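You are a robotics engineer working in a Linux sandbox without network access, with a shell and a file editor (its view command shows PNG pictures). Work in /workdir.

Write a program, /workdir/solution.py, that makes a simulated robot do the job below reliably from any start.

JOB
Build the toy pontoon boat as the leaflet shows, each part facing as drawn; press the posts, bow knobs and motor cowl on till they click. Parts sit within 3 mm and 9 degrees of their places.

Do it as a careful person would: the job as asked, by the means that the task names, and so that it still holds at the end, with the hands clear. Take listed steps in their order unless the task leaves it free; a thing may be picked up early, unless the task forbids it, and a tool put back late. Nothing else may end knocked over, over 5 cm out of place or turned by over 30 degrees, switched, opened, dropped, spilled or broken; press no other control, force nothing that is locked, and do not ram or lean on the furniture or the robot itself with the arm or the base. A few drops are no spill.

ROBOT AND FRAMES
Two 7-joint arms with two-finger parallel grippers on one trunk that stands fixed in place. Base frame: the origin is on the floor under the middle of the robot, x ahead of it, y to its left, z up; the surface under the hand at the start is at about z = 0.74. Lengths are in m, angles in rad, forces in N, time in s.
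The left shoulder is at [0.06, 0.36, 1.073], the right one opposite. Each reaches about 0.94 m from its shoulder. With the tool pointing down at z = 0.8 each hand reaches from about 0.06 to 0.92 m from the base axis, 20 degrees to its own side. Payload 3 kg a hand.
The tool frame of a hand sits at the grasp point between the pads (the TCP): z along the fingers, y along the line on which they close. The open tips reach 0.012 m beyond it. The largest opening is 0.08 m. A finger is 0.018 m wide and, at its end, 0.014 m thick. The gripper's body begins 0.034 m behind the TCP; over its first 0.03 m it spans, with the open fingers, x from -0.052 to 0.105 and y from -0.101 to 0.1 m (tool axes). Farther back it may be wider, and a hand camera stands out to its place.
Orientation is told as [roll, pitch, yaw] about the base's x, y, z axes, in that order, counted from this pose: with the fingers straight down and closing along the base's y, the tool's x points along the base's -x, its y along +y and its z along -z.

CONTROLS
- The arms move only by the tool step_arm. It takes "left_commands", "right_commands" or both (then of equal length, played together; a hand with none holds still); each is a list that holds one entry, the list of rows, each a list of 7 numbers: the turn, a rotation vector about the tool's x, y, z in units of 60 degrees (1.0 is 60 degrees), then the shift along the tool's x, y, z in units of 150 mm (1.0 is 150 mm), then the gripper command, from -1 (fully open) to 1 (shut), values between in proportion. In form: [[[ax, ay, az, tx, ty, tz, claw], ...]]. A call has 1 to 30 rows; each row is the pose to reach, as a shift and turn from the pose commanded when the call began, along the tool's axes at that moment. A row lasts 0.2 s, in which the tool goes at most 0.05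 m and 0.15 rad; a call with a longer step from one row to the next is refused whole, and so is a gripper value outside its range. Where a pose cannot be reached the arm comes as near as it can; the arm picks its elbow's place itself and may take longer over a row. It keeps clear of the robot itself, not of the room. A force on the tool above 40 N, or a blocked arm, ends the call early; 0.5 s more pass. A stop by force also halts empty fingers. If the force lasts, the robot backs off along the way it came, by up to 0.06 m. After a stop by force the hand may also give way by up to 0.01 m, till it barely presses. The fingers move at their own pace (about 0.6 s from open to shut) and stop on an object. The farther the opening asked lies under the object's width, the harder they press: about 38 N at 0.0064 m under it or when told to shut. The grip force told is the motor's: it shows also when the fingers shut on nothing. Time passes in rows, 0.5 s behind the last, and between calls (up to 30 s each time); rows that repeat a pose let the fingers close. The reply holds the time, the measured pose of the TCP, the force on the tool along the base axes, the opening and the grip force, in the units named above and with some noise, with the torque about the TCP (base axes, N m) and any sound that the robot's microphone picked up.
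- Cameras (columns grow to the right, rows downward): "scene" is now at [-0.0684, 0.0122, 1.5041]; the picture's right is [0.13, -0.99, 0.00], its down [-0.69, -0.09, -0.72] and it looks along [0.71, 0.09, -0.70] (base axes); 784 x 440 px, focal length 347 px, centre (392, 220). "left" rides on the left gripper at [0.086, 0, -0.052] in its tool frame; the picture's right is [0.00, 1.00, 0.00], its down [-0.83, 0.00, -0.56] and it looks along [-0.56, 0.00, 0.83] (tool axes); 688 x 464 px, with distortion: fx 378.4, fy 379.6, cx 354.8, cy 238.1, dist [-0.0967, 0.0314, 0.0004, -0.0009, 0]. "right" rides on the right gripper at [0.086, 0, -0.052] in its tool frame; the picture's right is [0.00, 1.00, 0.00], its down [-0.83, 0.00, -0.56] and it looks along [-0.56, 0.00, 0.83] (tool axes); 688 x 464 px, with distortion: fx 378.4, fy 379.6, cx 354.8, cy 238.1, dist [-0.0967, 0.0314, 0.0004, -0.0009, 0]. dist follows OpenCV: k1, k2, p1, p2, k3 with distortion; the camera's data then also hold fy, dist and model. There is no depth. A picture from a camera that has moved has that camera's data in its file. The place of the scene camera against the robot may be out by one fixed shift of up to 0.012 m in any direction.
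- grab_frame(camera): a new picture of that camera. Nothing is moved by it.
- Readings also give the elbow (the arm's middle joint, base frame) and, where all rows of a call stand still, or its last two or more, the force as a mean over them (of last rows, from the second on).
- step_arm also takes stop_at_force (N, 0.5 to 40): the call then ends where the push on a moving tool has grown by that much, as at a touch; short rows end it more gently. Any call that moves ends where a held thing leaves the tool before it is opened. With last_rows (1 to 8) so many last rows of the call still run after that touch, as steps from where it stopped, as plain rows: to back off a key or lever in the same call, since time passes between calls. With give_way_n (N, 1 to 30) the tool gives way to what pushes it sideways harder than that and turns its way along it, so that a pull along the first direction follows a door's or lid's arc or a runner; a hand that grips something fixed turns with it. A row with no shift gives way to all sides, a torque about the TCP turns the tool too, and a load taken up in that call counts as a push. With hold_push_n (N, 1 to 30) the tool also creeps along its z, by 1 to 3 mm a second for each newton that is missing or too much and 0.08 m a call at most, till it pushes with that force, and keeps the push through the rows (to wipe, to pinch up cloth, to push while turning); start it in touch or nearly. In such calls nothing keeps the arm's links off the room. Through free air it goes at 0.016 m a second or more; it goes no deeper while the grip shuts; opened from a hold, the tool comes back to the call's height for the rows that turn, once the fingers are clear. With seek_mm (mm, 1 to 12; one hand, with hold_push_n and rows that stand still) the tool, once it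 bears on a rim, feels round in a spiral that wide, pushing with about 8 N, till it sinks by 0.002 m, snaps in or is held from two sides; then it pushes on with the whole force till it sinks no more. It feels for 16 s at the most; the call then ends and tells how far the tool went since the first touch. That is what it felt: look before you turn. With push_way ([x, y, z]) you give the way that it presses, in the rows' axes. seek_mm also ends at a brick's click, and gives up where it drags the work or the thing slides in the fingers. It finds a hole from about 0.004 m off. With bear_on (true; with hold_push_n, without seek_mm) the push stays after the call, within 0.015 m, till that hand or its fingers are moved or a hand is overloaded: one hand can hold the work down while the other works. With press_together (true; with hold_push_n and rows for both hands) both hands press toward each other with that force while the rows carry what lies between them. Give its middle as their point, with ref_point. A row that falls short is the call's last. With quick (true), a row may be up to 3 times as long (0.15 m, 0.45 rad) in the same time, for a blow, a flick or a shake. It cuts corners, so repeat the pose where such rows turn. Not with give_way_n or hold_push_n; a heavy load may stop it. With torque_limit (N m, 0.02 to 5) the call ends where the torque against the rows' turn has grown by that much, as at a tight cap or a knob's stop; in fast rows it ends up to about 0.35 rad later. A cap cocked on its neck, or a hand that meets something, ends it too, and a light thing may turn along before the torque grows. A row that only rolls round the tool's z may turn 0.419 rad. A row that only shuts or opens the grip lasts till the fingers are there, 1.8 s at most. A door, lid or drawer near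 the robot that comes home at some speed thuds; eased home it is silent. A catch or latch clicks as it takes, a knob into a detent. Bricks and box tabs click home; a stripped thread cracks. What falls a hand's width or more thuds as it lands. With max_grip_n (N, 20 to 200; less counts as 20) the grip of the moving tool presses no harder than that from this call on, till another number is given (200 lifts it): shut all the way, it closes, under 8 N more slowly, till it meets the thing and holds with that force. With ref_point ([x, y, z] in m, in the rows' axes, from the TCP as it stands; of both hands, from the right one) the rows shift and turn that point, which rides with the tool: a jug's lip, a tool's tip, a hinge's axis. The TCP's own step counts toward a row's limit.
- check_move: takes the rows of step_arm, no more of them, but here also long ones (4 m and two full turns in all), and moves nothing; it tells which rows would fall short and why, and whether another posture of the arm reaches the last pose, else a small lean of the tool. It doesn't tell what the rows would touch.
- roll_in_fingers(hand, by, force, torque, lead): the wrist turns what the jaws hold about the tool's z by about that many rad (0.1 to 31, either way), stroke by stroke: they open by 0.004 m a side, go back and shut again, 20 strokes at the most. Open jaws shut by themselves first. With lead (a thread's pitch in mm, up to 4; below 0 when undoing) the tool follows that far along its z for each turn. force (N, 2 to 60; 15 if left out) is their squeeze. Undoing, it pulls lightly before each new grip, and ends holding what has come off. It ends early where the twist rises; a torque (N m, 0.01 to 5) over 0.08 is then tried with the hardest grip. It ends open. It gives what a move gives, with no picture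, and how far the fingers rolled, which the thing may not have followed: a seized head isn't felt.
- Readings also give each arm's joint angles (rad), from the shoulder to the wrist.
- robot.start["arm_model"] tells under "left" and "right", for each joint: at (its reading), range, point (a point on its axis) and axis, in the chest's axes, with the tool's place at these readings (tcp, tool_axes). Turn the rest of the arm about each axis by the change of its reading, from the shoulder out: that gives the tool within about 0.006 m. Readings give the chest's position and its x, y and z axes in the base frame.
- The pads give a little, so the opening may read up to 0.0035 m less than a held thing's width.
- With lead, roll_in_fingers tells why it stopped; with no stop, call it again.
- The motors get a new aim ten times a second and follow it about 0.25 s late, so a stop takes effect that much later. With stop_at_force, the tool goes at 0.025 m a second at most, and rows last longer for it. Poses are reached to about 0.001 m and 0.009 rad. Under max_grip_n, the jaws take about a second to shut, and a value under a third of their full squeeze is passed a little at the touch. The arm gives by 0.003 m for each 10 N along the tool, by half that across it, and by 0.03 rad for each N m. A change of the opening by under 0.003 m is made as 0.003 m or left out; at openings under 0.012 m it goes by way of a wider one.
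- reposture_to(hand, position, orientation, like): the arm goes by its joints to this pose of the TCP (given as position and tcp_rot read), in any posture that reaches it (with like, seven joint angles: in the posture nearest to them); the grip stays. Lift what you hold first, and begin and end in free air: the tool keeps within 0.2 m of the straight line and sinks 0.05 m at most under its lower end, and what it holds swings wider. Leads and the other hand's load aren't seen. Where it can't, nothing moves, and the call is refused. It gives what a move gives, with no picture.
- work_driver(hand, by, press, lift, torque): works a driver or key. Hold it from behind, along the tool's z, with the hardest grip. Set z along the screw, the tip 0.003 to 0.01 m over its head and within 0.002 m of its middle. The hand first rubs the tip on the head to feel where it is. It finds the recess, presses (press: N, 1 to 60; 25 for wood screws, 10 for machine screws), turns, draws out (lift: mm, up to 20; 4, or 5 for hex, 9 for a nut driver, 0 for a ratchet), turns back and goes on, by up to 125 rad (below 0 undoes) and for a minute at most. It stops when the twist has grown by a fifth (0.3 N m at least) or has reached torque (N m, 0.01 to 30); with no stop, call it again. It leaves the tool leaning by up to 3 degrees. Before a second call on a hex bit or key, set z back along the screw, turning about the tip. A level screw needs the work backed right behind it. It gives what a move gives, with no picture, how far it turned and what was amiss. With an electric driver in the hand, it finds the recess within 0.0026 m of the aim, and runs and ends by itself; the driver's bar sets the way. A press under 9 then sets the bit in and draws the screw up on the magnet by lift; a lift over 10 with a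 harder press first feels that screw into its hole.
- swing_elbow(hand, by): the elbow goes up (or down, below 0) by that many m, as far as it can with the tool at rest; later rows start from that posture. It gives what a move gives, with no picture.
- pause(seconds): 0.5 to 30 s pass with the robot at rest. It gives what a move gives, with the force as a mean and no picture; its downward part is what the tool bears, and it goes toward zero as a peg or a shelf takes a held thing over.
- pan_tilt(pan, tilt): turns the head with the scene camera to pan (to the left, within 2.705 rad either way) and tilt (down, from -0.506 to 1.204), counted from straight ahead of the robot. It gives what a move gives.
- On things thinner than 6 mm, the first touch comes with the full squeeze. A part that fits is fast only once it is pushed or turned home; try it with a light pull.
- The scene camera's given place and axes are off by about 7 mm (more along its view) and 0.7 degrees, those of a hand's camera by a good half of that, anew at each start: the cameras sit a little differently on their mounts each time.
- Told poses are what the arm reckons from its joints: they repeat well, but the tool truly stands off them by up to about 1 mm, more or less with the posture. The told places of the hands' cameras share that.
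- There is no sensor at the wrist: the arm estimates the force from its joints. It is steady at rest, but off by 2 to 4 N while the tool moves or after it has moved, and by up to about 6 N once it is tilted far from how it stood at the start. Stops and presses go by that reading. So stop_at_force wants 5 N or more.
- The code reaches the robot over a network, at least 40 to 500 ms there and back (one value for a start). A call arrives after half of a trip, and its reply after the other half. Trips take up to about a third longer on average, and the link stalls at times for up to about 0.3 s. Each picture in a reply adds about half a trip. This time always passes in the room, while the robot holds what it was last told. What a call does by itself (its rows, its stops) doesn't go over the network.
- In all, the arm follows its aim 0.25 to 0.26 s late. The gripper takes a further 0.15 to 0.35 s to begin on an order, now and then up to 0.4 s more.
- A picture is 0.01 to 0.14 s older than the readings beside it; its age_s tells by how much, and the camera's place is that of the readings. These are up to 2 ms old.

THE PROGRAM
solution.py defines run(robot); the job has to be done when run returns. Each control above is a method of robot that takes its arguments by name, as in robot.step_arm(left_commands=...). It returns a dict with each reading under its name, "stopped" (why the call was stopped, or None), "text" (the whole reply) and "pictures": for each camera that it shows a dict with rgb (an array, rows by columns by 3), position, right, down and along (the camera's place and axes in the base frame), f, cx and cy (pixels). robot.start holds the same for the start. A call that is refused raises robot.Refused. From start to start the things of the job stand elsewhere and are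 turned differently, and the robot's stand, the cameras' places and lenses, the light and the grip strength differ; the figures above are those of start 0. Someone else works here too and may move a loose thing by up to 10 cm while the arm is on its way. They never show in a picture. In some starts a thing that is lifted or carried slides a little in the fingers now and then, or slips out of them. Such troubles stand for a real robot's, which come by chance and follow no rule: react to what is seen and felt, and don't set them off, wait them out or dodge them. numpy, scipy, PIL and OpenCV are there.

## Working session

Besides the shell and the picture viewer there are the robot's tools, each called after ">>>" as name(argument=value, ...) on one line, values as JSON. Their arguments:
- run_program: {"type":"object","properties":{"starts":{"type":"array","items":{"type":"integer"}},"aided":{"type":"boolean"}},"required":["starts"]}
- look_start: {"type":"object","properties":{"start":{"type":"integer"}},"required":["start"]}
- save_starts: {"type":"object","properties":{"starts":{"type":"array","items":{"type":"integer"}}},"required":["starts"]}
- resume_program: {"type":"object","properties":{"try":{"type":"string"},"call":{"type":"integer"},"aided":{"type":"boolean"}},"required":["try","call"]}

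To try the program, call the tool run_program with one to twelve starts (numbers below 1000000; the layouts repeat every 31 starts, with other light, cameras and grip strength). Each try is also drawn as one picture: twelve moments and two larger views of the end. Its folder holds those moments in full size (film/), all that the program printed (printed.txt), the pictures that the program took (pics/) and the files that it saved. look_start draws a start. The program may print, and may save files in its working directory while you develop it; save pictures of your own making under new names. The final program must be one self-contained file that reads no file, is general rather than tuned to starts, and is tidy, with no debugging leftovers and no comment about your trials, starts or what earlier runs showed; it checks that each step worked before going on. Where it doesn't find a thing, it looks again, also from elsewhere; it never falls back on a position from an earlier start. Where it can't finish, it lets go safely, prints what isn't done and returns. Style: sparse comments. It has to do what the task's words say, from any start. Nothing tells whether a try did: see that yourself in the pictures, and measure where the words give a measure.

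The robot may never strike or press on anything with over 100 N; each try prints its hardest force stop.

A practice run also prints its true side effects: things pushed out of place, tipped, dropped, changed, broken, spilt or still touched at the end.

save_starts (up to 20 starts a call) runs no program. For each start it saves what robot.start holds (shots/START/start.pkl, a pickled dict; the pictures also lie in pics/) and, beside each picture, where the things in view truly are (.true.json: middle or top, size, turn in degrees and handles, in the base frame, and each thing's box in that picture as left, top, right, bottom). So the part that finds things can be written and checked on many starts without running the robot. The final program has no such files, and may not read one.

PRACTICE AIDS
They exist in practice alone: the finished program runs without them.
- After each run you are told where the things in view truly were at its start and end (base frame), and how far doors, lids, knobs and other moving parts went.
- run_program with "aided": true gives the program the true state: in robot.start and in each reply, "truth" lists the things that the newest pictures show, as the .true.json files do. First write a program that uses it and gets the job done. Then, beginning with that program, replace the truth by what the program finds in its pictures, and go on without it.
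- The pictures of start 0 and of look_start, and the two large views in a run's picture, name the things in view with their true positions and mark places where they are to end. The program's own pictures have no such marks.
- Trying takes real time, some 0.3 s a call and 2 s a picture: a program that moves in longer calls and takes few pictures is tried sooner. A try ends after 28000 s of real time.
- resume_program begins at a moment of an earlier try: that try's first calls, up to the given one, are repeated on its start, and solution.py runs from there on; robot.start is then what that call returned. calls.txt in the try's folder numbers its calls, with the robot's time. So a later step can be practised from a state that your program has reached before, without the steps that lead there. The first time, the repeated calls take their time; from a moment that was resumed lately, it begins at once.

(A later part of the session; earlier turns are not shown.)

```bash
cd /workdir && cat src/40_arm.py src/50_world.py
```

```text
# ---------------------------------------------------------------- the arms

DOWN = np.diag([-1.0, 1.0, -1.0, 1.0])
WIDE = 0.08


class Trouble(Exception):
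    """A step didn't work."""


def tool_pose(place, yaw=0, lean=(0, 0, 0)):
    return turned(pose(place, yaw * Z) @ DOWN, lean)


def lean_of(T, upright=-Z):
    """The turn that takes `upright` to the z axis of T."""
    return unit(np.cross(upright, T[:3, 2])) * np.arccos(np.clip(upright @ T[:3, 2], -1, 1))


def backed(tool, by):
    return tool @ pose(-by * Z)


@cache
def hand_boxes(opening):
    """Boxes (low and high corner, in the tool's frame) around the fingers and around the rest of the hand."""
    half = 500 * opening
    finger = np.array([[(-9, half, -9), (9, half + 15, 12)], [(-11, half, -17), (11, half + 21, -9)],
                       [(-11, half + 6, -34), (11, half + 28, -17)]])
    body = [[(-32, -102, -108), (32, 102, -34)], [(-52, -20, -80), (-28, 20, -40)], [(28, -25, -90), (112, 25, -47)],
            [(-50, -50, -160), (50, 50, -108)], [(-145, -145, -270), (145, 145, -150)]]
    return np.sort(np.vstack([finger, finger * (1, -1, 1)]), axis=1) / 1000, np.array(body) / 1000


class Arm:
    def __init__(self, robot, side):
        self.robot, self.side, self.camera = robot, side, Camera()
        model = robot.start["arm_model"][side]
        self.shoulder = np.add(robot.start["chest position"], model["point"][1])
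        self.wrist_range = np.sort(-np.sign(np.dot(model["axis"][6], model["tool_axes"][2])) * np.array(model["range"][6]))
        self.reply, self.offset = robot.start, np.zeros(3)
        self.pose, self.opening = self.measured(), WIDE
        self.held = self.grip = None
        self.clicked = False

    def take(self, thing, grip):
        """Shuts the fingers; True if the thing is between them."""
        self.set_opening(0)
        width, off = float(self.read("width")), apply(inverse(thing.pose @ grip.pose), self.measured()[:3, 3])
        if -grip.play < width - grip.width < 0.002:
            self.held, self.grip = thing, grip._replace(pose=grip.pose @ pose(off * (1, 0, 1)), width=width)
        return bool(self.held)

    def follow(self):
        """Moves the held thing along with the hand, as long as the fingers feel it."""
        thing = self.held
        if thing:
            thing.pose = self.pose @ inverse(self.grip.pose)
            if "left the tool" in (self.reply["stopped"] or "") or self.read("width") < min(0.003, self.grip.width / 2):
                self.held, thing.lost = None, True
                raise Trouble(f"the {thing.kind.name} has slipped out")

    def read(self, name):
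        return np.array(self.reply[f"{self.side}_{name}"])

    def measured(self):
        turn = Rotation.from_euler("xyz", self.read("tcp_rot")).as_rotvec()
        return pose(self.read("position") + self.offset, turn) @ DOWN

    def posture(self, tool):
        """The tool's yaw as the wrist can take it, its lean, and what is left of the wrist's range."""
        lean, (low, high) = lean_of(tool), self.wrist_range
        out = backed(tool, 0.207)[:3, 3] - self.shoulder
        middle = np.arctan2(out[1], out[0]) + (low + high) / 2
        twist = wrap(yaw_of(turned(tool, -lean) @ DOWN) - middle)
        return middle + twist, lean, (high - low) / 2 - abs(twist)

    def spare(self, tool):
        """How much farther than this pose the arm could stretch."""
        out = backed(tool, 0.207)[:3, 3] - self.shoulder
        along = out @ tool[:3, 2]
        return 0.719 - np.hypot(along, np.linalg.norm(out - along * tool[:3, 2]) - 0.088)

    def strain(self, tool):
        """0 where the arm takes this pose at ease, infinite where it can't."""
        _, lean, twist = self.posture(tool)
        spare, twist = self.spare(tool), twist - 0.3 * np.linalg.norm(lean)
        outward = tool[:2, 2] @ unit((tool[:3, 3] - self.shoulder)[:2])
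        if spare <= 0 or twist < 0.15 or tool[2, 2] > -0.5 and outward < 0.8:
            return np.inf
        return max(0, 1 - spare / 0.03) + 0.5 * max(0, 1 - twist / 0.6)

    def way(self, *stops, step=0.04):
        """Poses one row apart, through the stops."""
        poses = []
        for start, goal in zip(stops, stops[1:]):
            (yaw0, lean0, _), (yaw1, lean1, _) = self.posture(start), self.posture(goal)
            turn = abs(yaw1 - yaw0) + np.linalg.norm(lean1 - lean0)
            count = int(np.ceil(max(np.linalg.norm(goal[:3, 3] - start[:3, 3]) / step, turn / 0.13) - 1e-6))
            poses += [tool_pose(start[:3, 3] * (1 - t) + goal[:3, 3] * t, yaw0 * (1 - t) + yaw1 * t,
                                lean0 * (1 - t) + lean1 * t) for t in np.arange(1, count + 1) / max(count, 1)]
        return poses

    def swivel(self, start, goal, haste):
        """Stops between which a load keeps its tilt; with haste, the shift is done before the turn is."""
        turn = self.posture(goal)[0] - self.posture(start)[0]
        return [turned(shifted(start, min(1, haste * t) * (goal - start)[:3, 3]), t * turn * Z)
                for t in np.linspace(0, 1, int(abs(turn) / 0.39) + 2)] + [goal]

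    def play(self, poses, **options):
        """Moves through the poses; False if it was stopped."""
        for first in range(0, len(poses), 23):
            batch = poses[first:first + 23]
            steps = [inverse(self.pose) @ goal for goal in batch]
            rows = [[*(turn_of(step) / (60 * DEG)).tolist(), *(step[:3, 3] / 0.15).tolist(),
                     float(1 - 2 * self.opening / WIDE)] for step in steps]
            self.reply = self.robot.step_arm(**{f"{self.side}_commands": [rows]}, **options)
            self.clicked |= bool(re.search("heard:.*(snap|click)", self.reply["text"]))
            halted = self.reply["stopped"] or "commanded pose is now" in self.reply["text"]
            self.pose = self.measured() if halted else batch[-1]
            self.follow()
            if halted:
                return False
        return True

    def glide(self, *goals, step=0.03, **options):
        return self.play(self.way(self.pose, *goals, step=step) or [self.pose], **options)

    def settle(self, goal):
        """Goes to a pose near by in free air, and makes up for what the arm stays off it."""
        for _ in range(3):
            self.glide(goal)
            miss = (self.measured() - goal)[:3, 3]
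            self.pose = shifted(goal, miss)
            if np.linalg.norm(miss[:2]) < 0.0003:
                break

    def push_down(self, by, force, step):
        """Goes down till it meets this force, then eases off; gives the height at which it has come to rest."""
        self.glide(shifted(self.pose, -by * Z), step=step, stop_at_force=force)
        rest = self.measured()[2, 3]
        if rest > self.pose[2, 3] + 0.001:
            self.glide(shifted(self.pose, (rest - self.pose[2, 3]) * Z))
        return rest

    def straighten(self):
        """Takes the same pose anew if the elbow has wandered round."""
        if abs(self.read("joint angles")[2]) > 0.6:
            with contextlib.suppress(self.robot.Refused):
                self.reply = self.robot.reposture_to(
                    hand=self.side, position=self.read("position").tolist(), orientation=self.read("tcp_rot").tolist(),
                    like=self.robot.start[f"{self.side}_joint angles"])
                self.pose = self.measured()

    def set_opening(self, opening):
        self.opening = min(opening, WIDE)
        self.play([self.pose])

    def view(self):
        picture = self.robot.grab_frame(camera=self.side)["pictures"][self.side]
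        view = View(picture, self.camera, float(self.read("width")))
        self.pose, self.offset = view.tool, view.tool[:3, 3] - self.read("position")
        self.follow()
        return view


# ---------------------------------------------------------------- what stands where

CELL = 0.005
CELLS = np.stack(np.meshgrid(np.arange(0.4, 1.15, CELL), np.arange(-0.65, 1.0, CELL), LEVEL, indexing="ij"), -1)[:, :, 0]


def gap(boxes, frame, points, most=0.02):
    """The least distance from the points to boxes that ride on `frame`, up to `most`."""
    points = apply(inverse(frame), points)
    points = points[((points > boxes.min((0, 1)) - most) & (points < boxes.max((0, 1)) + most)).all(1)]
    for low, high in boxes:
        near = points[(points[:, 2] > low[2] - most) & (points[:, 2] < high[2] + most)]
        if len(near):
            most = min(most, np.sqrt((np.maximum(np.maximum(low - near, near - high), 0) ** 2).sum(1).min()))
    return most


def height(boxes, frame):
    """How far boxes that ride on `frame` are above the table."""
    return frame[2, 3] + (boxes * frame[2, :3]).min(1).sum(1).min() - LEVEL


def cloud(things, near=None):
    points = np.vstack([np.zeros((0, 3))] + [
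        apply(thing.pose, np.vstack([thing.kind.skin[0], thing.kind.corners[::2]])) for thing in things])
    return points if near is None else points[np.linalg.norm(points[:, :2] - near[:2], axis=1) < 0.25]


class World:
    def __init__(self):
        self.leaflet = Thing(LEAFLET)
        self.boat = Stack("hull", [(HULL, np.eye(4))])
        self.rack = Stack("post rack", [(RACK, np.eye(4))] + [(POST, seat) for seat in RACK_SEATS], None, np.pi)
        self.things = [self.leaflet, self.boat, self.rack] + [Thing(kind) for kind in (
            CANOPY, RED_PLANK, GREEN_PLANK, MIDDLE_PLANK, BENCH, BENCH, BENCH, TABLE, CHAIR, COOLER, CONSOLE,
            OUTBOARD, COWL, RED_KNOB, GREEN_KNOB)]
        self.bare = np.zeros(CELLS.shape[:2], bool)

    @property
    def table(self):
        """Which cells are on the table."""
        _, labels, stats, _ = cv2.connectedComponentsWithStats(
            cv2.morphologyEx(self.bare.astype(np.uint8), cv2.MORPH_OPEN, np.ones((3, 3))))
        top = np.argwhere(labels == 1 + stats[1:, cv2.CC_STAT_AREA].argmax())
        return cv2.fillConvexPoly(np.zeros(labels.shape, np.uint8), cv2.convexHull(top[:, ::-1].astype(np.int32)), 1) > 0

    def known(self, *but):
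        return [thing for thing in self.things if thing.pose is not None and thing not in but]

    def pieces(self, *but):
        """The known things, with the stacks taken apart."""
        return [piece for thing in self.known(*but) for piece in (thing.members() if isinstance(thing, Stack) else [thing])]

    def single_out(self, piece):
        """Treats a piece of a stack as a thing of its own from now on."""
        if piece not in self.things:
            stack, seat = piece.stand
            stack.arrange([other for other in stack.pieces if other[1] is not seat])
            self.things.append(piece)
        return piece

    def confirm(self, view, thing):
        """Refines a thing's pose, if the view shows it about where it was."""
        scene, before = self.known(thing), thing.pose
        fit([view], thing, scene, view.camera.freedom)
        verdict = Verdict(view, thing, scene)
        if not verdict.good:
            thing.pose = before
        return verdict.good

    def seek(self, view, thing, within=None, shown=0.5, edges=0, toppled=False):
        """Searches a view for a thing, around where it was or all over. `shown` and `edges` are the least asked."""
        scene, (near, within) = self.known(thing), (thing.middle, within) if within else ((0.78, 0.15), 0.7)
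        maps, rests = view.unexplained(scene), [rest for rest, _ in thing.kind.rests] if toppled else [np.eye(4)]
        places = [place for rest in rests for place in guesses(view, maps, thing.kind, shifted(rest, LEVEL * Z), near, within)]
        if not places:
            return False
        best = best_of([view], thing.kind, places, scene)
        verdict = Verdict(view, best, scene)
        found = verdict.sure and verdict.shown > shown and verdict.edges > edges
        if found:
            thing.pose, thing.stand, thing.lost = best.pose, None, False
        return found

    def rummage(self, views, thing):
        """Searches close views from several sides for a thing that may lie anyhow, also on the boat."""
        scene, cells, parts = self.known(thing), CELLS[self.table], self.known(thing, self.leaflet)
        top = Thing(Kind("top", [Solid(1000 * np.vstack([cells, cells[:1] - 0.01 * Z]), "table")]), np.eye(4))
        maps = [view.surprises(top, parts, set(scene) - set(parts)) for view in views]
        distances = np.linalg.norm(cells - thing.middle, axis=1)
        places = free_guesses(views, maps, thing, cells[distances < distances.min() + 0.16])
        places += [place for view, layers in zip(views, maps) for rest, _ in thing.kind.rests
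                   for place in guesses(view, layers, thing.kind, shifted(rest, LEVEL * Z), thing.middle, 0.16)[:1]]
        places += [turned(thing.pose, apply(pose(turn=yaw * DEG * Z), 0.22 * X)) for yaw in range(0, 360, 45) if thing.stand]
        best = best_of(views, thing.kind, places, scene, FREELY)
        best.pose, resting = thing.kind.unspun(best.pose), thing.kind.resting(best.pose)
        if close(best.pose @ pose(thing.kind.middle), resting @ pose(thing.kind.middle), 0.0025, 0.17):
            best.pose = resting
            fit(views, best, scene)
        verdicts = [verdict for verdict in (Verdict(view, best, scene) for view in views) if verdict.enough]
        twins = [other for other in self.pieces(thing)
                 if other.kind is thing.kind and np.linalg.norm(other.middle - best.middle) < 0.008]
        found = not twins and sum(verdict.fits for verdict in verdicts) >= max(2, len(verdicts) - 1)
        if found:
            thing.pose, thing.stand, thing.lost = best.pose, None, False
        return found

    def sight(self, view, thing):
        """Locates a thing closely, and brings its neighbours up to date."""
        self.update(view, thing)
        if thing.stand:
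            stack, seat = thing.stand
            thing.pose = stack.pose @ seat
        best = best_of([view], thing.kind, [thing.pose], self.known(thing), margin=7)
        verdict = Verdict(view, best, self.known(thing))
        thing.lost = not verdict.fits
        if verdict.fits:
            thing.pose = best.pose
        if thing.lost or verdict.edges < 0.85:
            self.seek(view, thing, 0.13, edges=verdict.fits * verdict.edges + 0.08)

    def take_in(self, view):
        """Finds what a survey view shows, and learns the camera's mount from it."""
        if self.leaflet.pose is None:
            self.leaflet.pose = search_leaflet(view)
        seen = []
        for thing in self.things[1:]:
            shown = 0 if thing.pose is None else Verdict(view, thing, self.known(thing)).shown
            found = shown > 0.3 and (self.confirm(view, thing) or self.seek(view, thing, 0.02))
            thing.lost = not found and (thing.lost or shown > 0.7)
            if thing.pose is None or thing.lost:
                found = self.seek(view, thing, shown=0.7)
            if found:
                seen.append(thing)
        traces = [Trace(view, thing, self.known(thing), 0.001) for thing in seen]
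        for trace in traces:
            trace.weight = trace.trust(1)
        view.camera.calibrate(traces)
        self.bare |= view.read(view.unexplained([]), 0, CELLS) > 0.7

    def update(self, view, *but):
        """Follows the things around the hand that have been moved."""
        for thing in self.known(self.leaflet, *but):
            if np.linalg.norm((thing.middle - view.tool[:3, 3])[:2]) < 0.16 + thing.kind.radius:
                verdict = Verdict(view, thing, self.known(thing))
                if not (verdict.good or verdict.enough and self.confirm(view, thing) or self.seek(view, thing, 0.12)):
                    thing.lost |= verdict.enough and verdict.colour < 0.4 and verdict.edges < 0.3

    def spots(self, kind, yaws, others):
        """Places (x, y, yaw) on the table for a thing of this kind, and the room that is left around it there."""
        table = self.table.astype(np.uint8)
        free = np.ones_like(table)
        points = cloud(others)
        cells = np.clip(((points[points[:, 2] < LEVEL + 0.15] - CELLS[0, 0]) / CELL).round().astype(int)[:, :2],
                        0, np.array(free.shape) - 1)
        free[tuple(cells.T)] = 0
        room = np.minimum(cv2.distanceTransform(cv2.erode(free, np.ones((2, 2))), cv2.DIST_L2, 5),
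                          cv2.distanceTransform(table, cv2.DIST_L2, 5) * (1 if kind.radius < 0.05 else 2)) * CELL
        found = []
        for yaw in yaws:
            outline = (apply(pose(turn=yaw * Z), kind.corners)[:, 1::-1] / CELL).round().astype(np.int32)
            half = np.abs(outline).max()
            foot = cv2.fillConvexPoly(np.zeros((2 * half + 1,) * 2, np.uint8), cv2.convexHull(outline + half), 1)
            left = cv2.erode(room, foot, borderValue=0)
            found.append(np.column_stack([CELLS[left > 0][:, :2], np.full((left > 0).sum(), yaw), left[left > 0]]))
        return np.vstack(found)
```

```bash
cd /workdir && cat src/55_plan.py
```

```text
# ---------------------------------------------------------------- the leaflet's steps, and how the parts are held

Grip = namedtuple("Grip", "pose width cost play", defaults=(0.005,))
Hold = namedtuple("Hold", "place yaw width cost slides rise play by_tips", defaults=(0, (), 0, 5, ()))
Plan = namedtuple("Plan", "cost arm grip opening goal")
NO_PLAN = Plan(np.inf, None, None, None, None)


class Step:
    """A part's seat on the boat: x runs to the bow, y to port.

    The pins meet the part `entry` above its seat, and it is let go of `drop` above it.
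    """

    def __init__(self, kind, x, y, z, carrier, yaw=0, entry=9, drop=0, clicks=False):
        self.kind, self.carrier, self.entry, self.drop, self.clicks = kind, carrier, entry / 1000, drop / 1000, clicks
        self.seat = pose(np.array([x, y, z]) / 1000, yaw * DEG * Z)


DECK = 47
STEPS = [
    Step(MIDDLE_PLANK, 0, 0, 38, HULL),
    Step(GREEN_PLANK, 0, -50, 38, HULL, entry=18, drop=7), Step(RED_PLANK, 0, 50, 38, HULL, entry=18, drop=7),
    Step(COOLER, -80, 0, DECK, MIDDLE_PLANK), Step(TABLE, 58, 0, DECK, MIDDLE_PLANK),
    Step(BENCH, -60, 52, DECK, RED_PLANK), Step(BENCH, 58, 52, DECK, RED_PLANK),
    Step(BENCH, 58, -52, DECK, GREEN_PLANK, yaw=180),
    Step(CHAIR, -79, -48, DECK, GREEN_PLANK), Step(CONSOLE, -34, -48, DECK, GREEN_PLANK),
    Step(OUTBOARD, -163, 0, 12, HULL),
    Step(GREEN_KNOB, 113, -58, DECK, HULL, clicks=True), Step(RED_KNOB, 113, 58, DECK, HULL, clicks=True),
    Step(COWL, -163, 0, 59, OUTBOARD, clicks=True),
    *[Step(POST, x, y, DECK, HULL, clicks=True) for x in BEAMS[:2] for y in both(58)],
    Step(CANOPY, -60, 0, DECK + 75.3, POST)]

# The TCP's place, the tool's yaw (None for any), the width there, and how far the hand may slide and rise.
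BY_EDGES = Hold((0, 0, 15), 0, 49, slides=(15, 30, 50))
HOLDS = {
    HULL: [Hold((-7, 0, 38), 90, 18, slides=(12,))],
    MIDDLE_PLANK: [BY_EDGES, Hold((-80, 0, 22), 90, 7.8, 1.8)],
    RED_PLANK: [BY_EDGES, Hold((38, 2, 22), 90, 6, 2.2)],
    GREEN_PLANK: [BY_EDGES, Hold((-34, 2, 22), 90, 7.8, 1.8)],
    COOLER: [Hold((0, 0, 19), 0, 23, 0, (9,), 6), Hold((0, 0, 19), 90, 33, 0.1, (6,), 6)],
    TABLE: [Hold((0, 0, 28), None, 32, rise=5), Hold((0, 0, 5), None, 22, 1, rise=3)],
    BENCH: [Hold((0, 12.5, 31), 0, 9, 0, (15,)), Hold((0, 0, 16), 0, 34, 0.5), Hold((0, 0, 15), 90, 66, 0.8, (9,))],
    CHAIR: [Hold((-3, 0, 17), 0, 26), Hold((-8.5, 0, 35), 90, 7, 0.6, (6,))],
    CONSOLE: [Hold((0, 0, 25), 0, 32, 0, (5,), 6), Hold((-1.5, 0, 27), 90, 25, 1, (7,), 5)],
    OUTBOARD: [Hold((0, 0, 43), None, 30, rise=5)],
    COWL: [Hold((0, 0, 16), None, 30.8, rise=3)],
    RED_KNOB: [Hold((0, 0, 16), None, 14.8, rise=2)], GREEN_KNOB: [Hold((0, 0, 16), None, 14.8, rise=2)],
    POST: [Hold((0, 0, z), None, 13.2, (65 - z) / 50) for z in (65, 42, 15)],
    CANOPY: [Hold((0, 0, 20), 0, 24)]}
FURNITURE = (COOLER, TABLE, BENCH, CHAIR, CONSOLE)


def proper_holds(thing, up):
    """The holds that keep a thing in a known pose, each with a line on which the fingers may close."""
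    for hold in HOLDS[thing.base]:
        for yaw in np.arange(0, 360, 15) if hold.yaw is None else (hold.yaw, hold.yaw + 180):
            closing = pose(turn=yaw * DEG * Z)[:3, 1]
            if abs(closing @ up) < (0.15 if hold.yaw is None else 0.65):
                yield hold, closing


def any_holds(thing, up, step=15):
    """The proper holds, and rough ones across a thing at any yaw, in which it may turn."""
    yield from proper_holds(thing, up)
    middle, first = 1000 * thing.kind.middle, unit(np.cross(up, X if abs(up[0]) < 0.7 else Y))
    corners = 1000 * thing.kind.corners - middle
    for yaw in np.arange(0, 360, step):
        closing = apply(pose(turn=yaw * DEG * up), first)
        across, length = corners @ closing, np.ptp(corners @ np.cross(up, closing))
        width, slides = np.ptp(across), np.arange(length / 2 - 20, 10, -22)
        if width < 68:
            place = middle + closing * (across.max() - width / 2)
            yield Hold(place, None, width, 1.5 + width / 30, slides, 3, width - 4, by_tips=(8, 16)), closing


def square_holds(thing, up):
    """The holds in which the fingers meet a thing's sides squarely, so that it can be turned over in them."""
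    return any_holds(thing, up, 90)


def grips(thing, up, most_lean, holds):
    """The ways to hold a thing from above, as poses of the tool; both they and `up` are in the thing's frame."""
    found, floor = [], (thing.kind.corners @ up).min()
    for hold, closing in holds(thing, up):
        point, ahead = np.array(hold.place) / 1000, unit(np.cross(up, closing))
        frame = pose(point)
        frame[:3, :3] = np.column_stack([ahead, closing, np.cross(ahead, closing)])
        awkward = hold.cost + 4 * abs(closing @ up) + sum(0.4 * (closing @ other > 0.8) for other in thing.tried)
        for lean in np.arange(-most_lean, most_lean + 1, 10) * DEG:
            lift = max(0, 1000 * (floor - point @ up) + 14) + 12 * np.cos(lean) + 9 * abs(np.sin(lean)) - 12
            short = [-np.sign(lean) * slide for slide in hold.by_tips if abs(lean) > 35 * DEG]
            for slide, rise in itertools.product([0, *hold.slides, *np.negative(hold.slides), *short], {0, hold.rise}):
                cost = awkward + 2 * abs(lean) + 0.003 * abs(slide) / thing.kind.radius + rise / 15
                found.append(Grip(frame @ pose((slide * X - (lift + rise) * Z) / 1000, lean * Y),
                                  hold.width / 1000, cost, hold.play / 1000))
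    return [grip for grip in found
            if up[2] > 0.97 or gap(hand_boxes(grip.width + 0.004)[0], grip.pose, thing.kind.skin[0], 0.001) > 0]


def rising(thing):
    """Poses, with their costs, in which to let go of a thing so that it comes to stand, or nearer to that."""
    if thing.upright:
        return [(np.eye(4), 0)]
    return [(shifted(thing.kind.grounded(turned(rest, tilt * axis)), drop * Z), 3 * (1 - rest[2, 2]) + 6 * tilt + 250 * drop)
            for rest, tipping in thing.kind.rests if rest[2, 2] > thing.pose[2, 2] + 0.3 or rest[2, 2] > 0.99
            for tilt in np.arange(0, 0.7 * tipping, 5 * DEG) for axis in ((X, -X, Y, -Y) if tilt else (X,))
            for drop in np.arange(0, min(0.025, (tipping - 8 * DEG) / 12), 0.006)]


def lying(thing):
    """The pose in which a thing is laid down as it is."""
    rest = thing.kind.resting(thing.pose)
    return [(shifted(rest, -apply(rest, thing.kind.middle) * (1, 1, 0) - LEVEL * Z), 0)]


def clears_table(tool, opening):
    fingers, body = hand_boxes(opening)
    return abs(tool[2, 1]) < 0.65 and tool[2, 2] < 0.02 and height(body, tool) > 0.004 and height(fingers, tool) > 0.0005


def righting_grips(thing):
    """The grips by which a thing that lies on the table can be brought nearer to standing."""
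    rest, stances = thing.kind.resting(thing.pose), [shifted(stance, LEVEL * Z) for stance, _ in rising(thing)]
    return [grip for grip in grips(thing, rest[2, :3], 50, square_holds) if clears_table(rest @ grip.pose, grip.width)
            and any(clears_table(stance @ grip.pose, grip.width) for stance in stances)]


def access(arm, thing, place, grip, points):
    """The cost of having the hand about a thing that rests at `place`, and the opening to use there."""
    tool = place @ grip.pose
    if not clears_table(tool, grip.width):
        return np.inf, None
    fingers, body = hand_boxes(grip.width)
    cost = max(arm.strain(tool), arm.strain(shifted(tool, 0.09 * Z)))
    if cost == np.inf:
        return cost, None
    ups = [shifted(tool, up * Z) for up in (0, 0.02, 0.045, 0.08)]
    room = min(height(body, tool), gap(body, grip.pose, thing.kind.corners), *(gap(body, up, points) for up in ups))
    if room < 0.004:
        return np.inf, None
    points = points[points[:, 2] > LEVEL + height(fingers, tool) - 0.0005]
    opening = min(WIDE, grip.width + np.clip(min(gap(fingers, up, points) for up in ups), 0.004, 0.016))
    slack = min((opening - grip.width) / 2, *(gap(hand_boxes(opening)[0], up, points) for up in ups))
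    if slack < 0.0015:
        return np.inf, None
    return cost + max(0, 1 - room / 0.015) + 3 * max(0, 1 - slack / 0.006) ** 2, opening


def ways_to_take(arms, thing, place, others, most_lean=50, holds=proper_holds):
    """Plans, as yet without a goal, to pick up a thing that stands at `place`; the cheapest first."""
    points, ways = cloud(others, place[:3, 3]), []
    for arm, grip in itertools.product(arms, grips(thing, place[2, :3], most_lean, holds)):
        cost, opening = access(arm, thing, place, grip, points)
        if cost < np.inf:
            ways.append(Plan(grip.cost + cost, arm, grip, opening, None))
    return sorted(ways, key=lambda way: way.cost)


def likeness_of(way):
    """What tells ways of taking a round thing apart."""
    return way.arm.side, *way.grip.pose[2].round(4)


def plan_move(ways, thing, goals, others, onward=lambda goal: 0):
    """The cheapest of the ways that leads to one of the goals. These come in the order of their own costs."""
    best = NO_PLAN
    if not thing.kind.period and thing.upright:
        alike = itertools.groupby(sorted(ways, key=likeness_of), likeness_of)
        ways = sorted((next(group) for _, group in alike), key=lambda way: way.cost)
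    usable = {}
    for goal, extra in goals:
        if not ways or ways[0].cost + extra > best.cost - 0.05:
            break
        stance, found = tuple(goal[2].round(4)), best
        if stance not in usable:
            usable[stance] = [way for way in ways if clears_table(goal @ way.grip.pose, way.grip.width)]
        points = cloud(others, goal[:3, 3]) if usable[stance] else None
        for way in usable[stance]:
            if way.cost + extra < found.cost:
                cost = way.cost + extra + access(way.arm, thing, goal, way.grip, points)[0]
                if cost < found.cost - 0.05:
                    found = way._replace(cost=cost, goal=goal)
        if found is not best:
            best = min(best, found._replace(cost=found.cost + onward(goal)), key=lambda plan: plan.cost)
    return best
```

```bash
cd /workdir && cat src/60_job.py
```

```text
def reach_left(arm, spots, points=np.zeros((1, 3))):
    """How far an upright hand could reach beyond the farthest of a thing's points, with the thing at each spot."""
    turns = Rotation.from_rotvec(spots[:, 2:3] * Z).as_matrix()[:, :2]
    places = spots[:, None, :2] + np.einsum("nij,kj->nki", turns, points)
    return 0.8 - np.linalg.norm(places - arm.shoulder[:2], axis=2).max(1)


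def choice(spots, costs, step=0.025, count=100):
    """The cheapest spots that differ from each other, as poses with their costs."""
    order = np.argsort(costs)
    _, firsts = np.unique(np.column_stack([spots[order, :2] // step, spots[order, 2]]), axis=0, return_index=True)
    return [(pose((*spots[i, :2], LEVEL), spots[i, 2] * Z), costs[i]) for i in order[np.sort(firsts)[:count]]]


# ---------------------------------------------------------------- handling things

SURVEY = {  # place of the TCP, yaw and forward lean in degrees
    "left": [((0.62, 0.15, 1.06), 0, 22), ((0.60, 0.52, 1.04), 0, -5), ((0.64, 0.62, 1.02), 80, 0),
             *[((0.68, 0.30, 0.91), yaw, 0) for yaw in (80, -5, -90, -175)], ((0.58, 0.08, 1.0), 0, -8)],
    "right": [((0.64, -0.12, 1.04), 0, 22), ((0.60, -0.16, 1.0), 0, -12),
              *[((0.72, -0.17, 0.91), yaw, 0) for yaw in (-70, 15, 100, 185)]]}
HOVER = 0.09
CRUISE = 0.065
SNUG = (0.0003, 0.001, 0.002, 0.005, 0.005, 0.02)
LOOSE = (0.005, 0.001, 0.005, 0.01, 0.2, 0.05)


class Hands:
    def __init__(self, robot):
        self.world = World()
        self.left, self.right = self.arms = Arm(robot, "left"), Arm(robot, "right")
        self.active = None

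    def route(self, arm, goal):
        """The lowest way to a pose on which the hand and its load keep clear of all things."""
        points, boxes = cloud(self.world.known(arm.held)), [(np.vstack(hand_boxes(arm.opening)), np.eye(4))]
        if arm.held:
            boxes.append((arm.held.kind.bounds, inverse(arm.grip.pose)))

        def room(tool):
            return min(min(gap(part, tool @ seat, points), height(part, tool @ seat)) for part, seat in boxes)
        needs, ends = np.minimum((room(arm.pose) - 0.002, 1, room(goal) - 0.002), 0.015), (arm.pose, goal)
        lowest = max(end[2, 3] + CRUISE - height(part, end @ seat) for end in ends for part, seat in boxes)
        for top in np.arange(max(lowest, min(arm.pose[2, 3], goal[2, 3])), 1.15, 0.02):
            above = [shifted(end, Z * max(0, top - end[2, 3])) for end in ends]
            crossings = [arm.swivel(*above, haste) for haste in (1, 3) if arm.held]
            for stops in *crossings, above, [shifted(end, -0.08 * X) for end in above]:
                legs = [arm.way(*leg, step=0.03 if arm.held else 0.04)
                        for leg in ((arm.pose, stops[0]), stops, (stops[-1], goal))]
                if all(arm.spare(tool) > 0 and arm.posture(tool)[2] > 0 and room(tool) >= need
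                       for leg, need in zip(legs, needs) for tool in leg):
                    return [tool for leg in legs for tool in leg + leg[-1:]]
        raise Trouble("there is no free way for the arm")

    def travel(self, arm, goal):
        for _ in range(3):
            if arm.play(self.route(arm, goal)):
                return
        raise Trouble("the arm is held up")

    def park(self, arm):
        self.travel(arm, tool_pose((0.5, 0.6 * np.sign(arm.shoulder[1]), 1.03)))
        arm.straighten()

    def use(self, arm):
        """Leaves the table to one arm."""
        if arm is not self.active:
            self.active = None
            self.park(self.right if arm is self.left else self.left)
            self.active = arm

    def look_from(self, arm, place, yaw, lean=0):
        """A view from this pose, or from the nearest one on the way to the shoulder that the arm can take."""
        self.use(arm)
        tool = tool_pose(place, yaw * DEG, -lean * DEG * Y)
        while arm.spare(tool) < 0.02:
            tool = shifted(tool, 0.01 * unit((arm.shoulder - tool[:3, 3]) * (1, 1, 0)))
        while arm.strain(tool) == np.inf:
            tool = turned(tool, 0.2 * Z)
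        if not arm.held:
            arm.opening = WIDE
        self.travel(arm, tool)
        return arm.view()

    def survey(self):
        for arm in self.arms:
            for lookout in SURVEY[arm.side]:
                self.world.take_in(self.look_from(arm, *lookout))
            if len(arm.camera.traces) < 6:
                raise Trouble(f"the {arm.side} camera makes out too few parts")
            arm.camera.calibrated = True

    def look_round(self, thing):
        """Views from three sides of the place where a thing was."""
        arm = min(self.arms, key=lambda arm: np.linalg.norm(arm.shoulder - thing.middle) - 0.1 * (arm is self.active))
        above, views = (*thing.middle[:2], LEVEL + 0.16 + 0.7 * thing.kind.radius), []
        for yaw in (-110, 10, 130) if arm is self.left else (-130, -10, 110):
            views.append(self.look_from(arm, above, yaw))
            self.world.update(views[-1], thing)
        return views

    def inspect(self, thing):
        return self.world.rummage(self.look_round(thing), thing)

    def hunt(self, thing):
        """Looks for a thing around where it was, then all over the table; False if it is nowhere."""
        if thing.pose is not None and self.inspect(thing):
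            return True
        for arm in sorted(self.arms, key=lambda arm: arm is not self.active):
            for lookout in SURVEY[arm.side]:
                view = self.look_from(arm, *lookout)
                for toppled in (False, True):
                    if self.world.seek(view, thing, toppled=toppled) and self.inspect(thing):
                        return True
        thing.lost = False
        return False

    def find(self, *needed):
        """Hunts for the things that have gone from their places."""
        for thing in self.world.things:
            if (thing.lost or thing.pose is None and thing in needed) and not self.hunt(thing) and thing in needed:
                thing.lost = True
                raise Trouble(f"the {thing.kind.name} is nowhere to be seen")

    def pick(self, thing, plan):
        """Lifts a thing as planned; False if things have turned out otherwise."""
        world, arm, grip, planned = self.world, plan.arm, plan.grip, thing.pose
        self.use(arm)
        arm.opening = plan.opening
        self.travel(arm, shifted(planned @ grip.pose, HOVER * Z))
        views = []
        for above in (0.035, 0):
            views.append(arm.view())
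            world.sight(views[-1], thing)
            if any(other.lost for other in world.things) or not close(planned, thing.pose, 0.01, 0.2):
                break
            if not above and close(planned, thing.pose, 0.003, 0.1):
                fit(views, thing, world.known(thing), CLOSELY, (0.0015, 0.001))
            cost, opening = access(arm, thing, thing.pose, grip, cloud(world.known(thing), thing.middle))
            if cost == np.inf:
                break
            arm.opening, planned, tool = opening, thing.pose, thing.pose @ grip.pose
            arm.settle(shifted(tool, Z * (arm.pose - tool)[2, 3]))
            if not arm.glide(shifted(tool, above * Z), step=0.02 if above else 0.005, stop_at_force=12):
                break
        else:
            if arm.take(thing, grip):
                thing.stand = None
                arm.glide(shifted(arm.pose, 0.015 * Z), step=0.005)
                return True
            arm.set_opening(opening)
        thing.tried.append(grip.pose[:3, 1])
        arm.glide(shifted(arm.pose, Z * max(0, (planned @ grip.pose)[2, 3] + HOVER - arm.pose[2, 3])))
        return False

    def look_held(self, arm):
        """A view in which the held thing's place in the fingers has been measured."""
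        view, thing = arm.view(), arm.held
        scene, frame = self.world.known(thing), turned(view.tool, -lean_of(view.tool))

        def attempt(freedom, x, z, pitch):
            shade = Thing(thing.kind, frame @ pose((x, 0, z), pitch * Y) @ inverse(frame) @ thing.pose)
            fit([view], shade, scene, freedom, frame=frame)
            verdict, moved = Verdict(view, shade, scene), inverse(frame) @ shade.pose @ inverse(thing.pose) @ frame
            oddness = np.linalg.norm(moved[:3, 3] * (20, 20, 8)) + 0.6 * np.linalg.norm(turn_of(moved))
            return verdict.score - oddness, verdict, shade.pose
        tried = [attempt(SNUG, 0, z, 0) for z in (0, 0.005)]
        if max(verdict.edges for _, verdict, _ in tried) < 0.8:
            tried += [attempt(LOOSE, *start) for start in itertools.product(both(0.006) + (0,), (0, 0.007), both(0.25) + (0,))]
        _, verdict, place = max(tried, key=lambda entry: entry[0])
        if verdict.fits:
            thing.pose, arm.grip = place, arm.grip._replace(pose=inverse(place) @ view.tool)
        elif (verdict := Verdict(view, thing, scene)).colour < 0.5 and verdict.edges < 0.4:
            raise Trouble(f"the {thing.kind.name} has shifted in the fingers")
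        view.hand = Stack("hand", [(view.hand.kind, np.eye(4)), (thing.kind, inverse(arm.grip.pose))], view.tool)
        return view

    def release(self, arm, by=0.008):
        arm.held = None
        arm.set_opening(float(arm.read("width")) + by)
        away = Z if arm.pose[2, 2] < -0.5 else -arm.pose[:3, 2]
        arm.glide(shifted(arm.pose, 0.01 * away), step=0.005)
        arm.glide(shifted(arm.pose, 0.06 * away))

    def set_down(self, arm, goal):
        world, thing = self.world, arm.held
        self.travel(arm, shifted(goal @ arm.grip.pose, CRUISE * Z))
        world.update(self.look_held(arm), thing)
        points, tool = cloud(world.known(thing), goal[:3, 3]), goal @ arm.grip.pose
        if gap(thing.kind.bounds, goal, points) < 0.002 or \
                access(arm, thing, goal, arm.grip, points)[0] == np.inf:
            raise Trouble(f"there is no room for the {thing.kind.name}")
        arm.glide(shifted(tool, CRUISE * Z))
        arm.glide(shifted(tool, -0.001 * Z), step=0.005, stop_at_force=8)
        self.release(arm, 0.008 if goal[2, 2] > 0.999 else 0.014)
        thing.pose, thing.lost = thing.kind.resting(goal), goal[2, 2] < 0.999

    def open_spots(self, thing, arm, stances, away_from=()):
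        """Goals for a thing within easy reach of an arm, with room around them and not far from where it is."""
        spots = self.world.spots(thing.kind, np.arange(0, 360, 30) * DEG, [*self.world.known(thing), *away_from])
        costs = 6 - 3 * np.minimum(np.minimum(spots[:, 3], 0.09) / 0.05, reach_left(arm, spots) / 0.03)
        costs += 3 * np.linalg.norm(spots[:, :2] - thing.middle[:2], axis=1) + 1.5 * (reach_left(self.left, spots) < 0.02)
        for other in away_from:
            costs += 50 * np.maximum(0, 0.2 - np.linalg.norm(spots[:, :2] - other.middle[:2], axis=1))
        spots = choice(spots, costs, count=300)
        goals = [(spot @ stance, cost + extra) for stance, extra in stances(thing) for spot, cost in spots]
        return sorted(goals, key=lambda goal: goal[1])

    def move(self, thing, goals, holds=proper_holds, **options):
        """Sets a thing down on one of the goals that `goals` gives for an arm; False if there is no way to."""
        for _ in range(5):
            self.find(thing)
            others = self.world.known(thing)
            plans = [plan_move(ways, thing, goals(arm), others, **options) for arm in self.arms
                     if (ways := ways_to_take([arm], thing, thing.pose, others, holds=holds))]
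            plan = min([NO_PLAN, *plans], key=lambda plan: plan.cost)
            if plan is NO_PLAN:
                return False
            if self.pick(thing, plan):
                self.set_down(plan.arm, plan.goal)
                return True
        raise Trouble(f"the {thing.kind.name} can't be picked up")

    def lay_open(self, thing):
        """Moves a fallen thing as it lies to where it can be righted; False if there is no way to."""
        useful, others = righting_grips(thing), self.world.known(thing)

        def onward(goal):
            points = cloud(others, goal[:3, 3])
            return next((0 for grip in useful for arm in self.arms if access(arm, thing, goal, grip, points)[0] < 2), np.inf)
        return self.move(thing, lambda arm: self.open_spots(thing, arm, lying), any_holds, onward=onward)

    def obstacle(self, thing, waiting):
        """The loose thing to clear away so that this one can be taken, and the room that the hand then needs."""
        world, options = self.world, []
        pieces = world.pieces(thing)
        loose = [other for other in pieces if np.linalg.norm(other.middle - thing.middle) < 0.4 and (
            other.kind in FURNITURE or other.stand[0] is world.rack and other.kind is POST
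            if other.stand else other is not world.leaflet) and other not in waiting]
        fixed, clouds = [other for other in pieces if other not in loose], [cloud([other]) for other in loose]
        for way in ways_to_take(self.arms, thing, thing.pose, fixed, holds=any_holds)[:100]:
            blockers = [other for other, points in zip(loose, clouds)
                        if access(way.arm, thing, thing.pose, way.grip, points)[0] == np.inf]
            options += [(way.cost + 2 * len(blockers) + other.middle[0], other, way) for other in blockers]
        if not options:
            raise Trouble(f"there is no way to move the {thing.kind.name}")

        @cache
        def stuck(other):
            return not ways_to_take(self.arms, other, other.pose, [thing, *fixed, *(set(loose) - {other})])
        _, blocker, way = min(options, key=lambda option: option[0] + 3 * stuck(option[1]))
        hand = Kind("hand", [box(*(1000 * bounds.T), "black") for bounds in np.vstack(hand_boxes(way.opening))])
        return world.single_out(blocker), Thing(hand, thing.pose @ way.grip.pose)

    def set_aside(self, thing, away_from=()):
        """Stands a thing on an open spot, or does something that leads there."""
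        holds = any_holds if thing.upright else square_holds
        if not (self.move(thing, lambda arm: self.open_spots(thing, arm, rising, away_from), holds)
                or not thing.upright and self.lay_open(thing)):
            blocker, room = self.obstacle(thing, away_from)
            self.set_aside(blocker, (*away_from, thing, room))

    def let_go(self):
        """Lowers whatever is held onto an open spot, also if its place in the fingers is in doubt."""
        for arm in self.arms:
            thing = arm.held
            if thing:
                way = Plan(0, arm, arm.grip, None, None)
                for stances in (rising, lying):
                    plan = plan_move([way], thing, self.open_spots(thing, arm, stances), self.world.known(thing))
                    if plan is not NO_PLAN:
                        self.travel(arm, shifted(plan.goal @ arm.grip.pose, CRUISE * Z))
                        break
                fingers, _ = hand_boxes(arm.grip.width)
                arm.push_down(height(fingers, arm.pose) - 0.001, 7, 0.002)
                self.release(arm, 0.014)
                thing.lost = True


# ---------------------------------------------------------------- the job

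ON_PINS = (0.0005, 0.0005, 0.01, 0.02, 0.02, 0.1)
HOPS = np.array([(0, 0, 0), (1.2, 0, 0), (-1.2, 0, 0), (0, 1.1, 0), (0, -1.1, 0),
                 (1.1, 1, 0), (-1.1, -1, 0), (1.1, -1, 0), (-1.1, 1, 0), (2.4, 0, 0), (-2.4, 0, 0)]) / 1000


class Job(Hands):
    @property
    def todo(self):
        return [step for step in STEPS if all(seat is not step.seat for _, seat in self.world.boat.pieces)]

    def yards(self, *ignored):
        """Goals for the hull at which the left arm reaches every seat."""
        world = self.world
        spots = world.spots(HULL, np.arange(0, 360, 5) * DEG, world.known(world.boat, *ignored))
        reach = reach_left(self.left, spots, np.array([step.seat[:3, 3] for step in STEPS]))
        return choice(spots, 4 - 3 * np.minimum(spots[:, 3] / 0.04, reach / 0.025) - 5 * np.minimum(reach, 0.06), 0.01)

    def make_yard(self):
        """Brings the hull within the left arm's reach, after clearing a place for it."""
        world = self.world
        self.find(*world.things)
        loose = world.known(world.leaflet, world.rack, world.boat)
        for movable in ([], [thing for thing in loose if thing.kind is CANOPY], loose):
            yards = self.yards(*movable)
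            if yards and yards[0][1] < 2.7:
                break
        yard = Thing(HULL, yards[0][0])
        for thing in movable:
            for _ in range(5):
                if gap(HULL.bounds, yard.pose, cloud([thing]), 0.03) < 0.025:
                    self.set_aside(thing, [yard])
        if not self.move(world.boat, lambda arm: self.yards()):
            raise Trouble("there is no way to move the hull")

    def seats(self, step):
        """The poses in which a part may be let go of on the boat."""
        return [(self.world.boat.pose @ shifted(step.seat, step.drop * Z) @ pose(turn=spin * Z), 0)
                for spin in np.arange(0, 6.28, step.kind.period or 30 * DEG)]

    def mounting(self, thing, place, step):
        """The plan to mount a thing that stands at `place`; its cost leaves out what the seat asks in any case."""
        others, seats = self.world.known(thing), self.seats(step)
        for lean in range(0, 50, 10):
            at_seat = ways_to_take([self.left], thing, seats[0][0], others, lean)
            if at_seat:
                plan = plan_move(ways_to_take([self.left], thing, place, others, lean + 10), thing, seats, others)
                return plan._replace(cost=max(0, plan.cost - at_seat[0].cost))
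        raise Trouble(f"the seat of the {thing.kind.name} is out of reach")

    def stage(self, thing, step):
        """Puts a thing on a free spot from which it can be mounted, or does something that leads there."""
        def goals(arm):
            spots = self.world.spots(thing.kind, np.arange(0, 360, 30) * DEG, self.world.known(thing))
            reach = np.minimum(reach_left(self.left, spots), reach_left(arm, spots) + 0.05)
            return choice(spots, 6 - 3 * np.minimum(np.minimum(spots[:, 3], 0.09) / 0.05, reach / 0.02))

        def onward(goal):
            cost = self.mounting(thing, goal, step).cost
            return cost if cost < 2 else np.inf
        if not (thing.upright and self.move(thing, goals, onward=onward)):
            self.set_aside(thing)

    def part_for(self, step):
        world = self.world
        if step.kind is POST and not any(thing.kind is POST for thing in world.things):
            world.single_out(world.rack.members()[-1])
        return min((thing for thing in world.known() if thing.kind is step.kind),
                   key=lambda thing: np.linalg.norm(thing.middle - self.left.shoulder) - thing.lost)

    def in_place(self, step, thing):
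        """Whether a part has fallen into its seat and needs no more."""
        seats = [shifted(seat, -step.drop * Z) for seat, _ in self.seats(step)]
        return not step.clicks and any(close(seat, thing.pose, 0.003, 0.3) for seat in seats) and self.seated(step, thing, 0)

    def fetch(self, step, thing):
        """Picks up a part with the left hand and gives the plan to mount it, or None if it is in place."""
        for _ in range(12):
            self.find(thing, self.world.boat)
            if self.in_place(step, thing):
                return None
            plan = self.mounting(thing, thing.pose, step) if thing.upright else NO_PLAN
            if plan.cost > 2.5:
                self.stage(thing, step)
            elif self.pick(thing, plan):
                return plan
        raise Trouble(f"the {step.kind.name} can't be picked up")

    def seat_in(self, views, step):
        """Where the views show the seat of a step, going by the pieces that carry it."""
        world, boat, view = self.world, self.world.boat, views[-1]
        scene = world.known(boat, self.left.held)
        if Verdict(view, boat, scene).edges < 0.5:
            fit(views, boat, scene, ON_TABLE, (0.01, 0.006))
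        fit(views, boat, scene, CLOSELY)
        verdict, place = Verdict(view, boat, scene), boat.pose
        if verdict.edges < 0.75 and world.seek(view, boat, 0.13, 0.2, verdict.edges + 0.1):
            if not close(place, boat.pose, 0.003, 0.03):
                raise Trouble("the boat has been moved")
        elif verdict.shown > 0.03 and not verdict.matches:
            boat.lost = True
            raise Trouble("the boat is not in sight")
        carrier = Stack("carrier", [piece for piece in boat.pieces if piece[0] is step.carrier], boat.pose)
        scene += [piece for piece in boat.members() if piece.kind is not step.carrier]
        fit(views, carrier, scene, (0.0003, 0.0003, 0, 0, 0, 0.002), (0.0015, 0.001))
        return carrier.pose @ step.seat

    def line_up(self, step, spin):
        """Brings the held part just above its pins; gives the tool's pose at which it is to be let go of."""
        arm, views = self.left, []
        aim = shifted(self.world.boat.pose @ step.seat @ spin @ arm.grip.pose, step.drop * Z)
        for above in (0.03, 0.004):
            for _ in range(4):
                tool, hover = aim, shifted(aim, (step.entry - step.drop + above) * Z)
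                if np.linalg.norm((hover - arm.pose)[:2, 3]) > 0.01:
                    self.travel(arm, hover)
                else:
                    arm.glide(shifted(arm.pose, Z * max(0, (hover - arm.pose)[2, 3])),
                              shifted(hover, Z * max(0, (arm.pose - hover)[2, 3])), hover, step=0.01)
                views.append(self.look_held(arm))
                aim = shifted(self.seat_in(views[-2:], step) @ spin @ arm.grip.pose, step.drop * Z)
                if close(tool, aim, 0.003, 0.06):
                    break
        return aim

    def insert(self, step, spin):
        """Lowers the held part onto its pins, trying a little aside if it comes to stand on them."""
        arm = self.left
        for hop in HOPS:
            tool = self.line_up(step, spin)
            above = (arm.pose - tool)[2, 3]
            arm.settle(shifted(tool, (tool[:3, :3] @ hop) * (1, 1, 0) + above * Z))
            if arm.push_down(above + 0.004, 10, 0.001) < tool[2, 3] + (0.006 if step.clicks else 0.004):
                return
        raise Trouble(f"the {step.kind.name} doesn't go onto its pins")

    def press(self):
        """Pushes the held part home, with a new grip for each harder try; True once it has clicked."""
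        arm = self.left
        for force in (26, 31, 34, 34):
            if not arm.clicked:
                arm.push_down(0.03, force, 0.0015)
            if not arm.clicked:
                arm.set_opening(arm.grip.width + 0.006)
                arm.set_opening(0)
        return arm.clicked

    def seated(self, step, thing, first_yaw=None):
        """Looks whether a part sits in its seat and faces as it should, if need be from other sides too."""
        world, arm = self.world, self.left
        for yaw in (first_yaw, 120, 240):
            view = arm.view() if yaw is None else self.look_from(arm, thing.middle + 0.12 * Z, yaw)
            seat, scene = self.seat_in([view], step), world.known(thing)
            facing = best_of([view], thing.kind, [seat], scene, margin=7).pose
            thing.pose = seat if close(seat, facing, 1, 1) else facing
            fit([view], thing, scene, ON_PINS)
            verdict = Verdict(view, thing, scene)
            if verdict.fits and close(seat, thing.pose, 0.0025, 0.1):
                return True
        thing.lost = True
        return False

    def fit_on(self, step, plan):
        world, arm, thing = self.world, plan.arm, plan.arm.held
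        arm.clicked = False
        thing.tried.append(plan.grip.pose[:3, 1])
        self.insert(step, pose(turn=yaw_of(inverse(world.boat.pose @ step.seat) @ plan.goal) * Z))
        clicked = step.clicks and self.press()
        self.release(arm)
        thing.pose = world.boat.pose @ step.seat
        if not (clicked or self.seated(step, thing)):
            raise Trouble(f"the {step.kind.name} isn't in its seat")
        if step.clicks and not clicked:
            print(f"Not done: the {step.kind.name} is in its seat, but was not heard to click.")

    def mount(self, step):
        thing, boat = self.part_for(step), self.world.boat
        if plan := self.fetch(step, thing):
            self.fit_on(step, plan)
        self.world.things.remove(thing)
        boat.arrange(boat.pieces + [(step.kind, step.seat)])

    def review(self):
        """Looks the deck over; what has been knocked out of its seat is to be mounted anew."""
        world, boat = self.world, self.world.boat
        views = self.look_round(boat)
        fit(views, boat, world.known(boat), CLOSELY)
        pieces = world.pieces()
        for piece in pieces:
            if piece.kind in FURNITURE and piece.stand:
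                scene = [other for other in pieces if other is not piece]
                fit(views, piece, scene, ON_PINS, (0.0015, 0.001))
                verdicts = [Verdict(view, piece, scene) for view in views]
                if sum(verdict.enough for verdict in verdicts) > 1 and not any(verdict.fits for verdict in verdicts):
                    world.single_out(piece).lost = True

    def insist(self, action, *arguments):
        """Does something, starting it afresh a few times if it goes wrong."""
        for tries_left in reversed(range(6)):
            try:
                self.let_go()
                return action(*arguments)
            except Trouble:
                if not tries_left:
                    raise
                if self.active and not self.active.held:
                    self.active.glide(shifted(self.active.pose, np.clip(0.9 - self.active.pose[2, 3], 0, 0.05) * Z))

    def build(self):
        self.insist(self.survey)
        self.insist(self.make_yard)
        while self.todo[0].kind is not POST:
            self.insist(self.mount, self.todo[0])
        self.insist(self.review)
        while self.todo:
            self.insist(self.mount, self.todo[0])


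def run(robot):
    job = Job(robot)
    try:
        job.build()
    except (Trouble, robot.Refused) as trouble:
        print(f"Stopped, as {trouble}. Not mounted: {', '.join(step.kind.name for step in job.todo)}.")
    with contextlib.suppress(Trouble, robot.Refused):
        job.insist(job.park, job.active or job.left)
```

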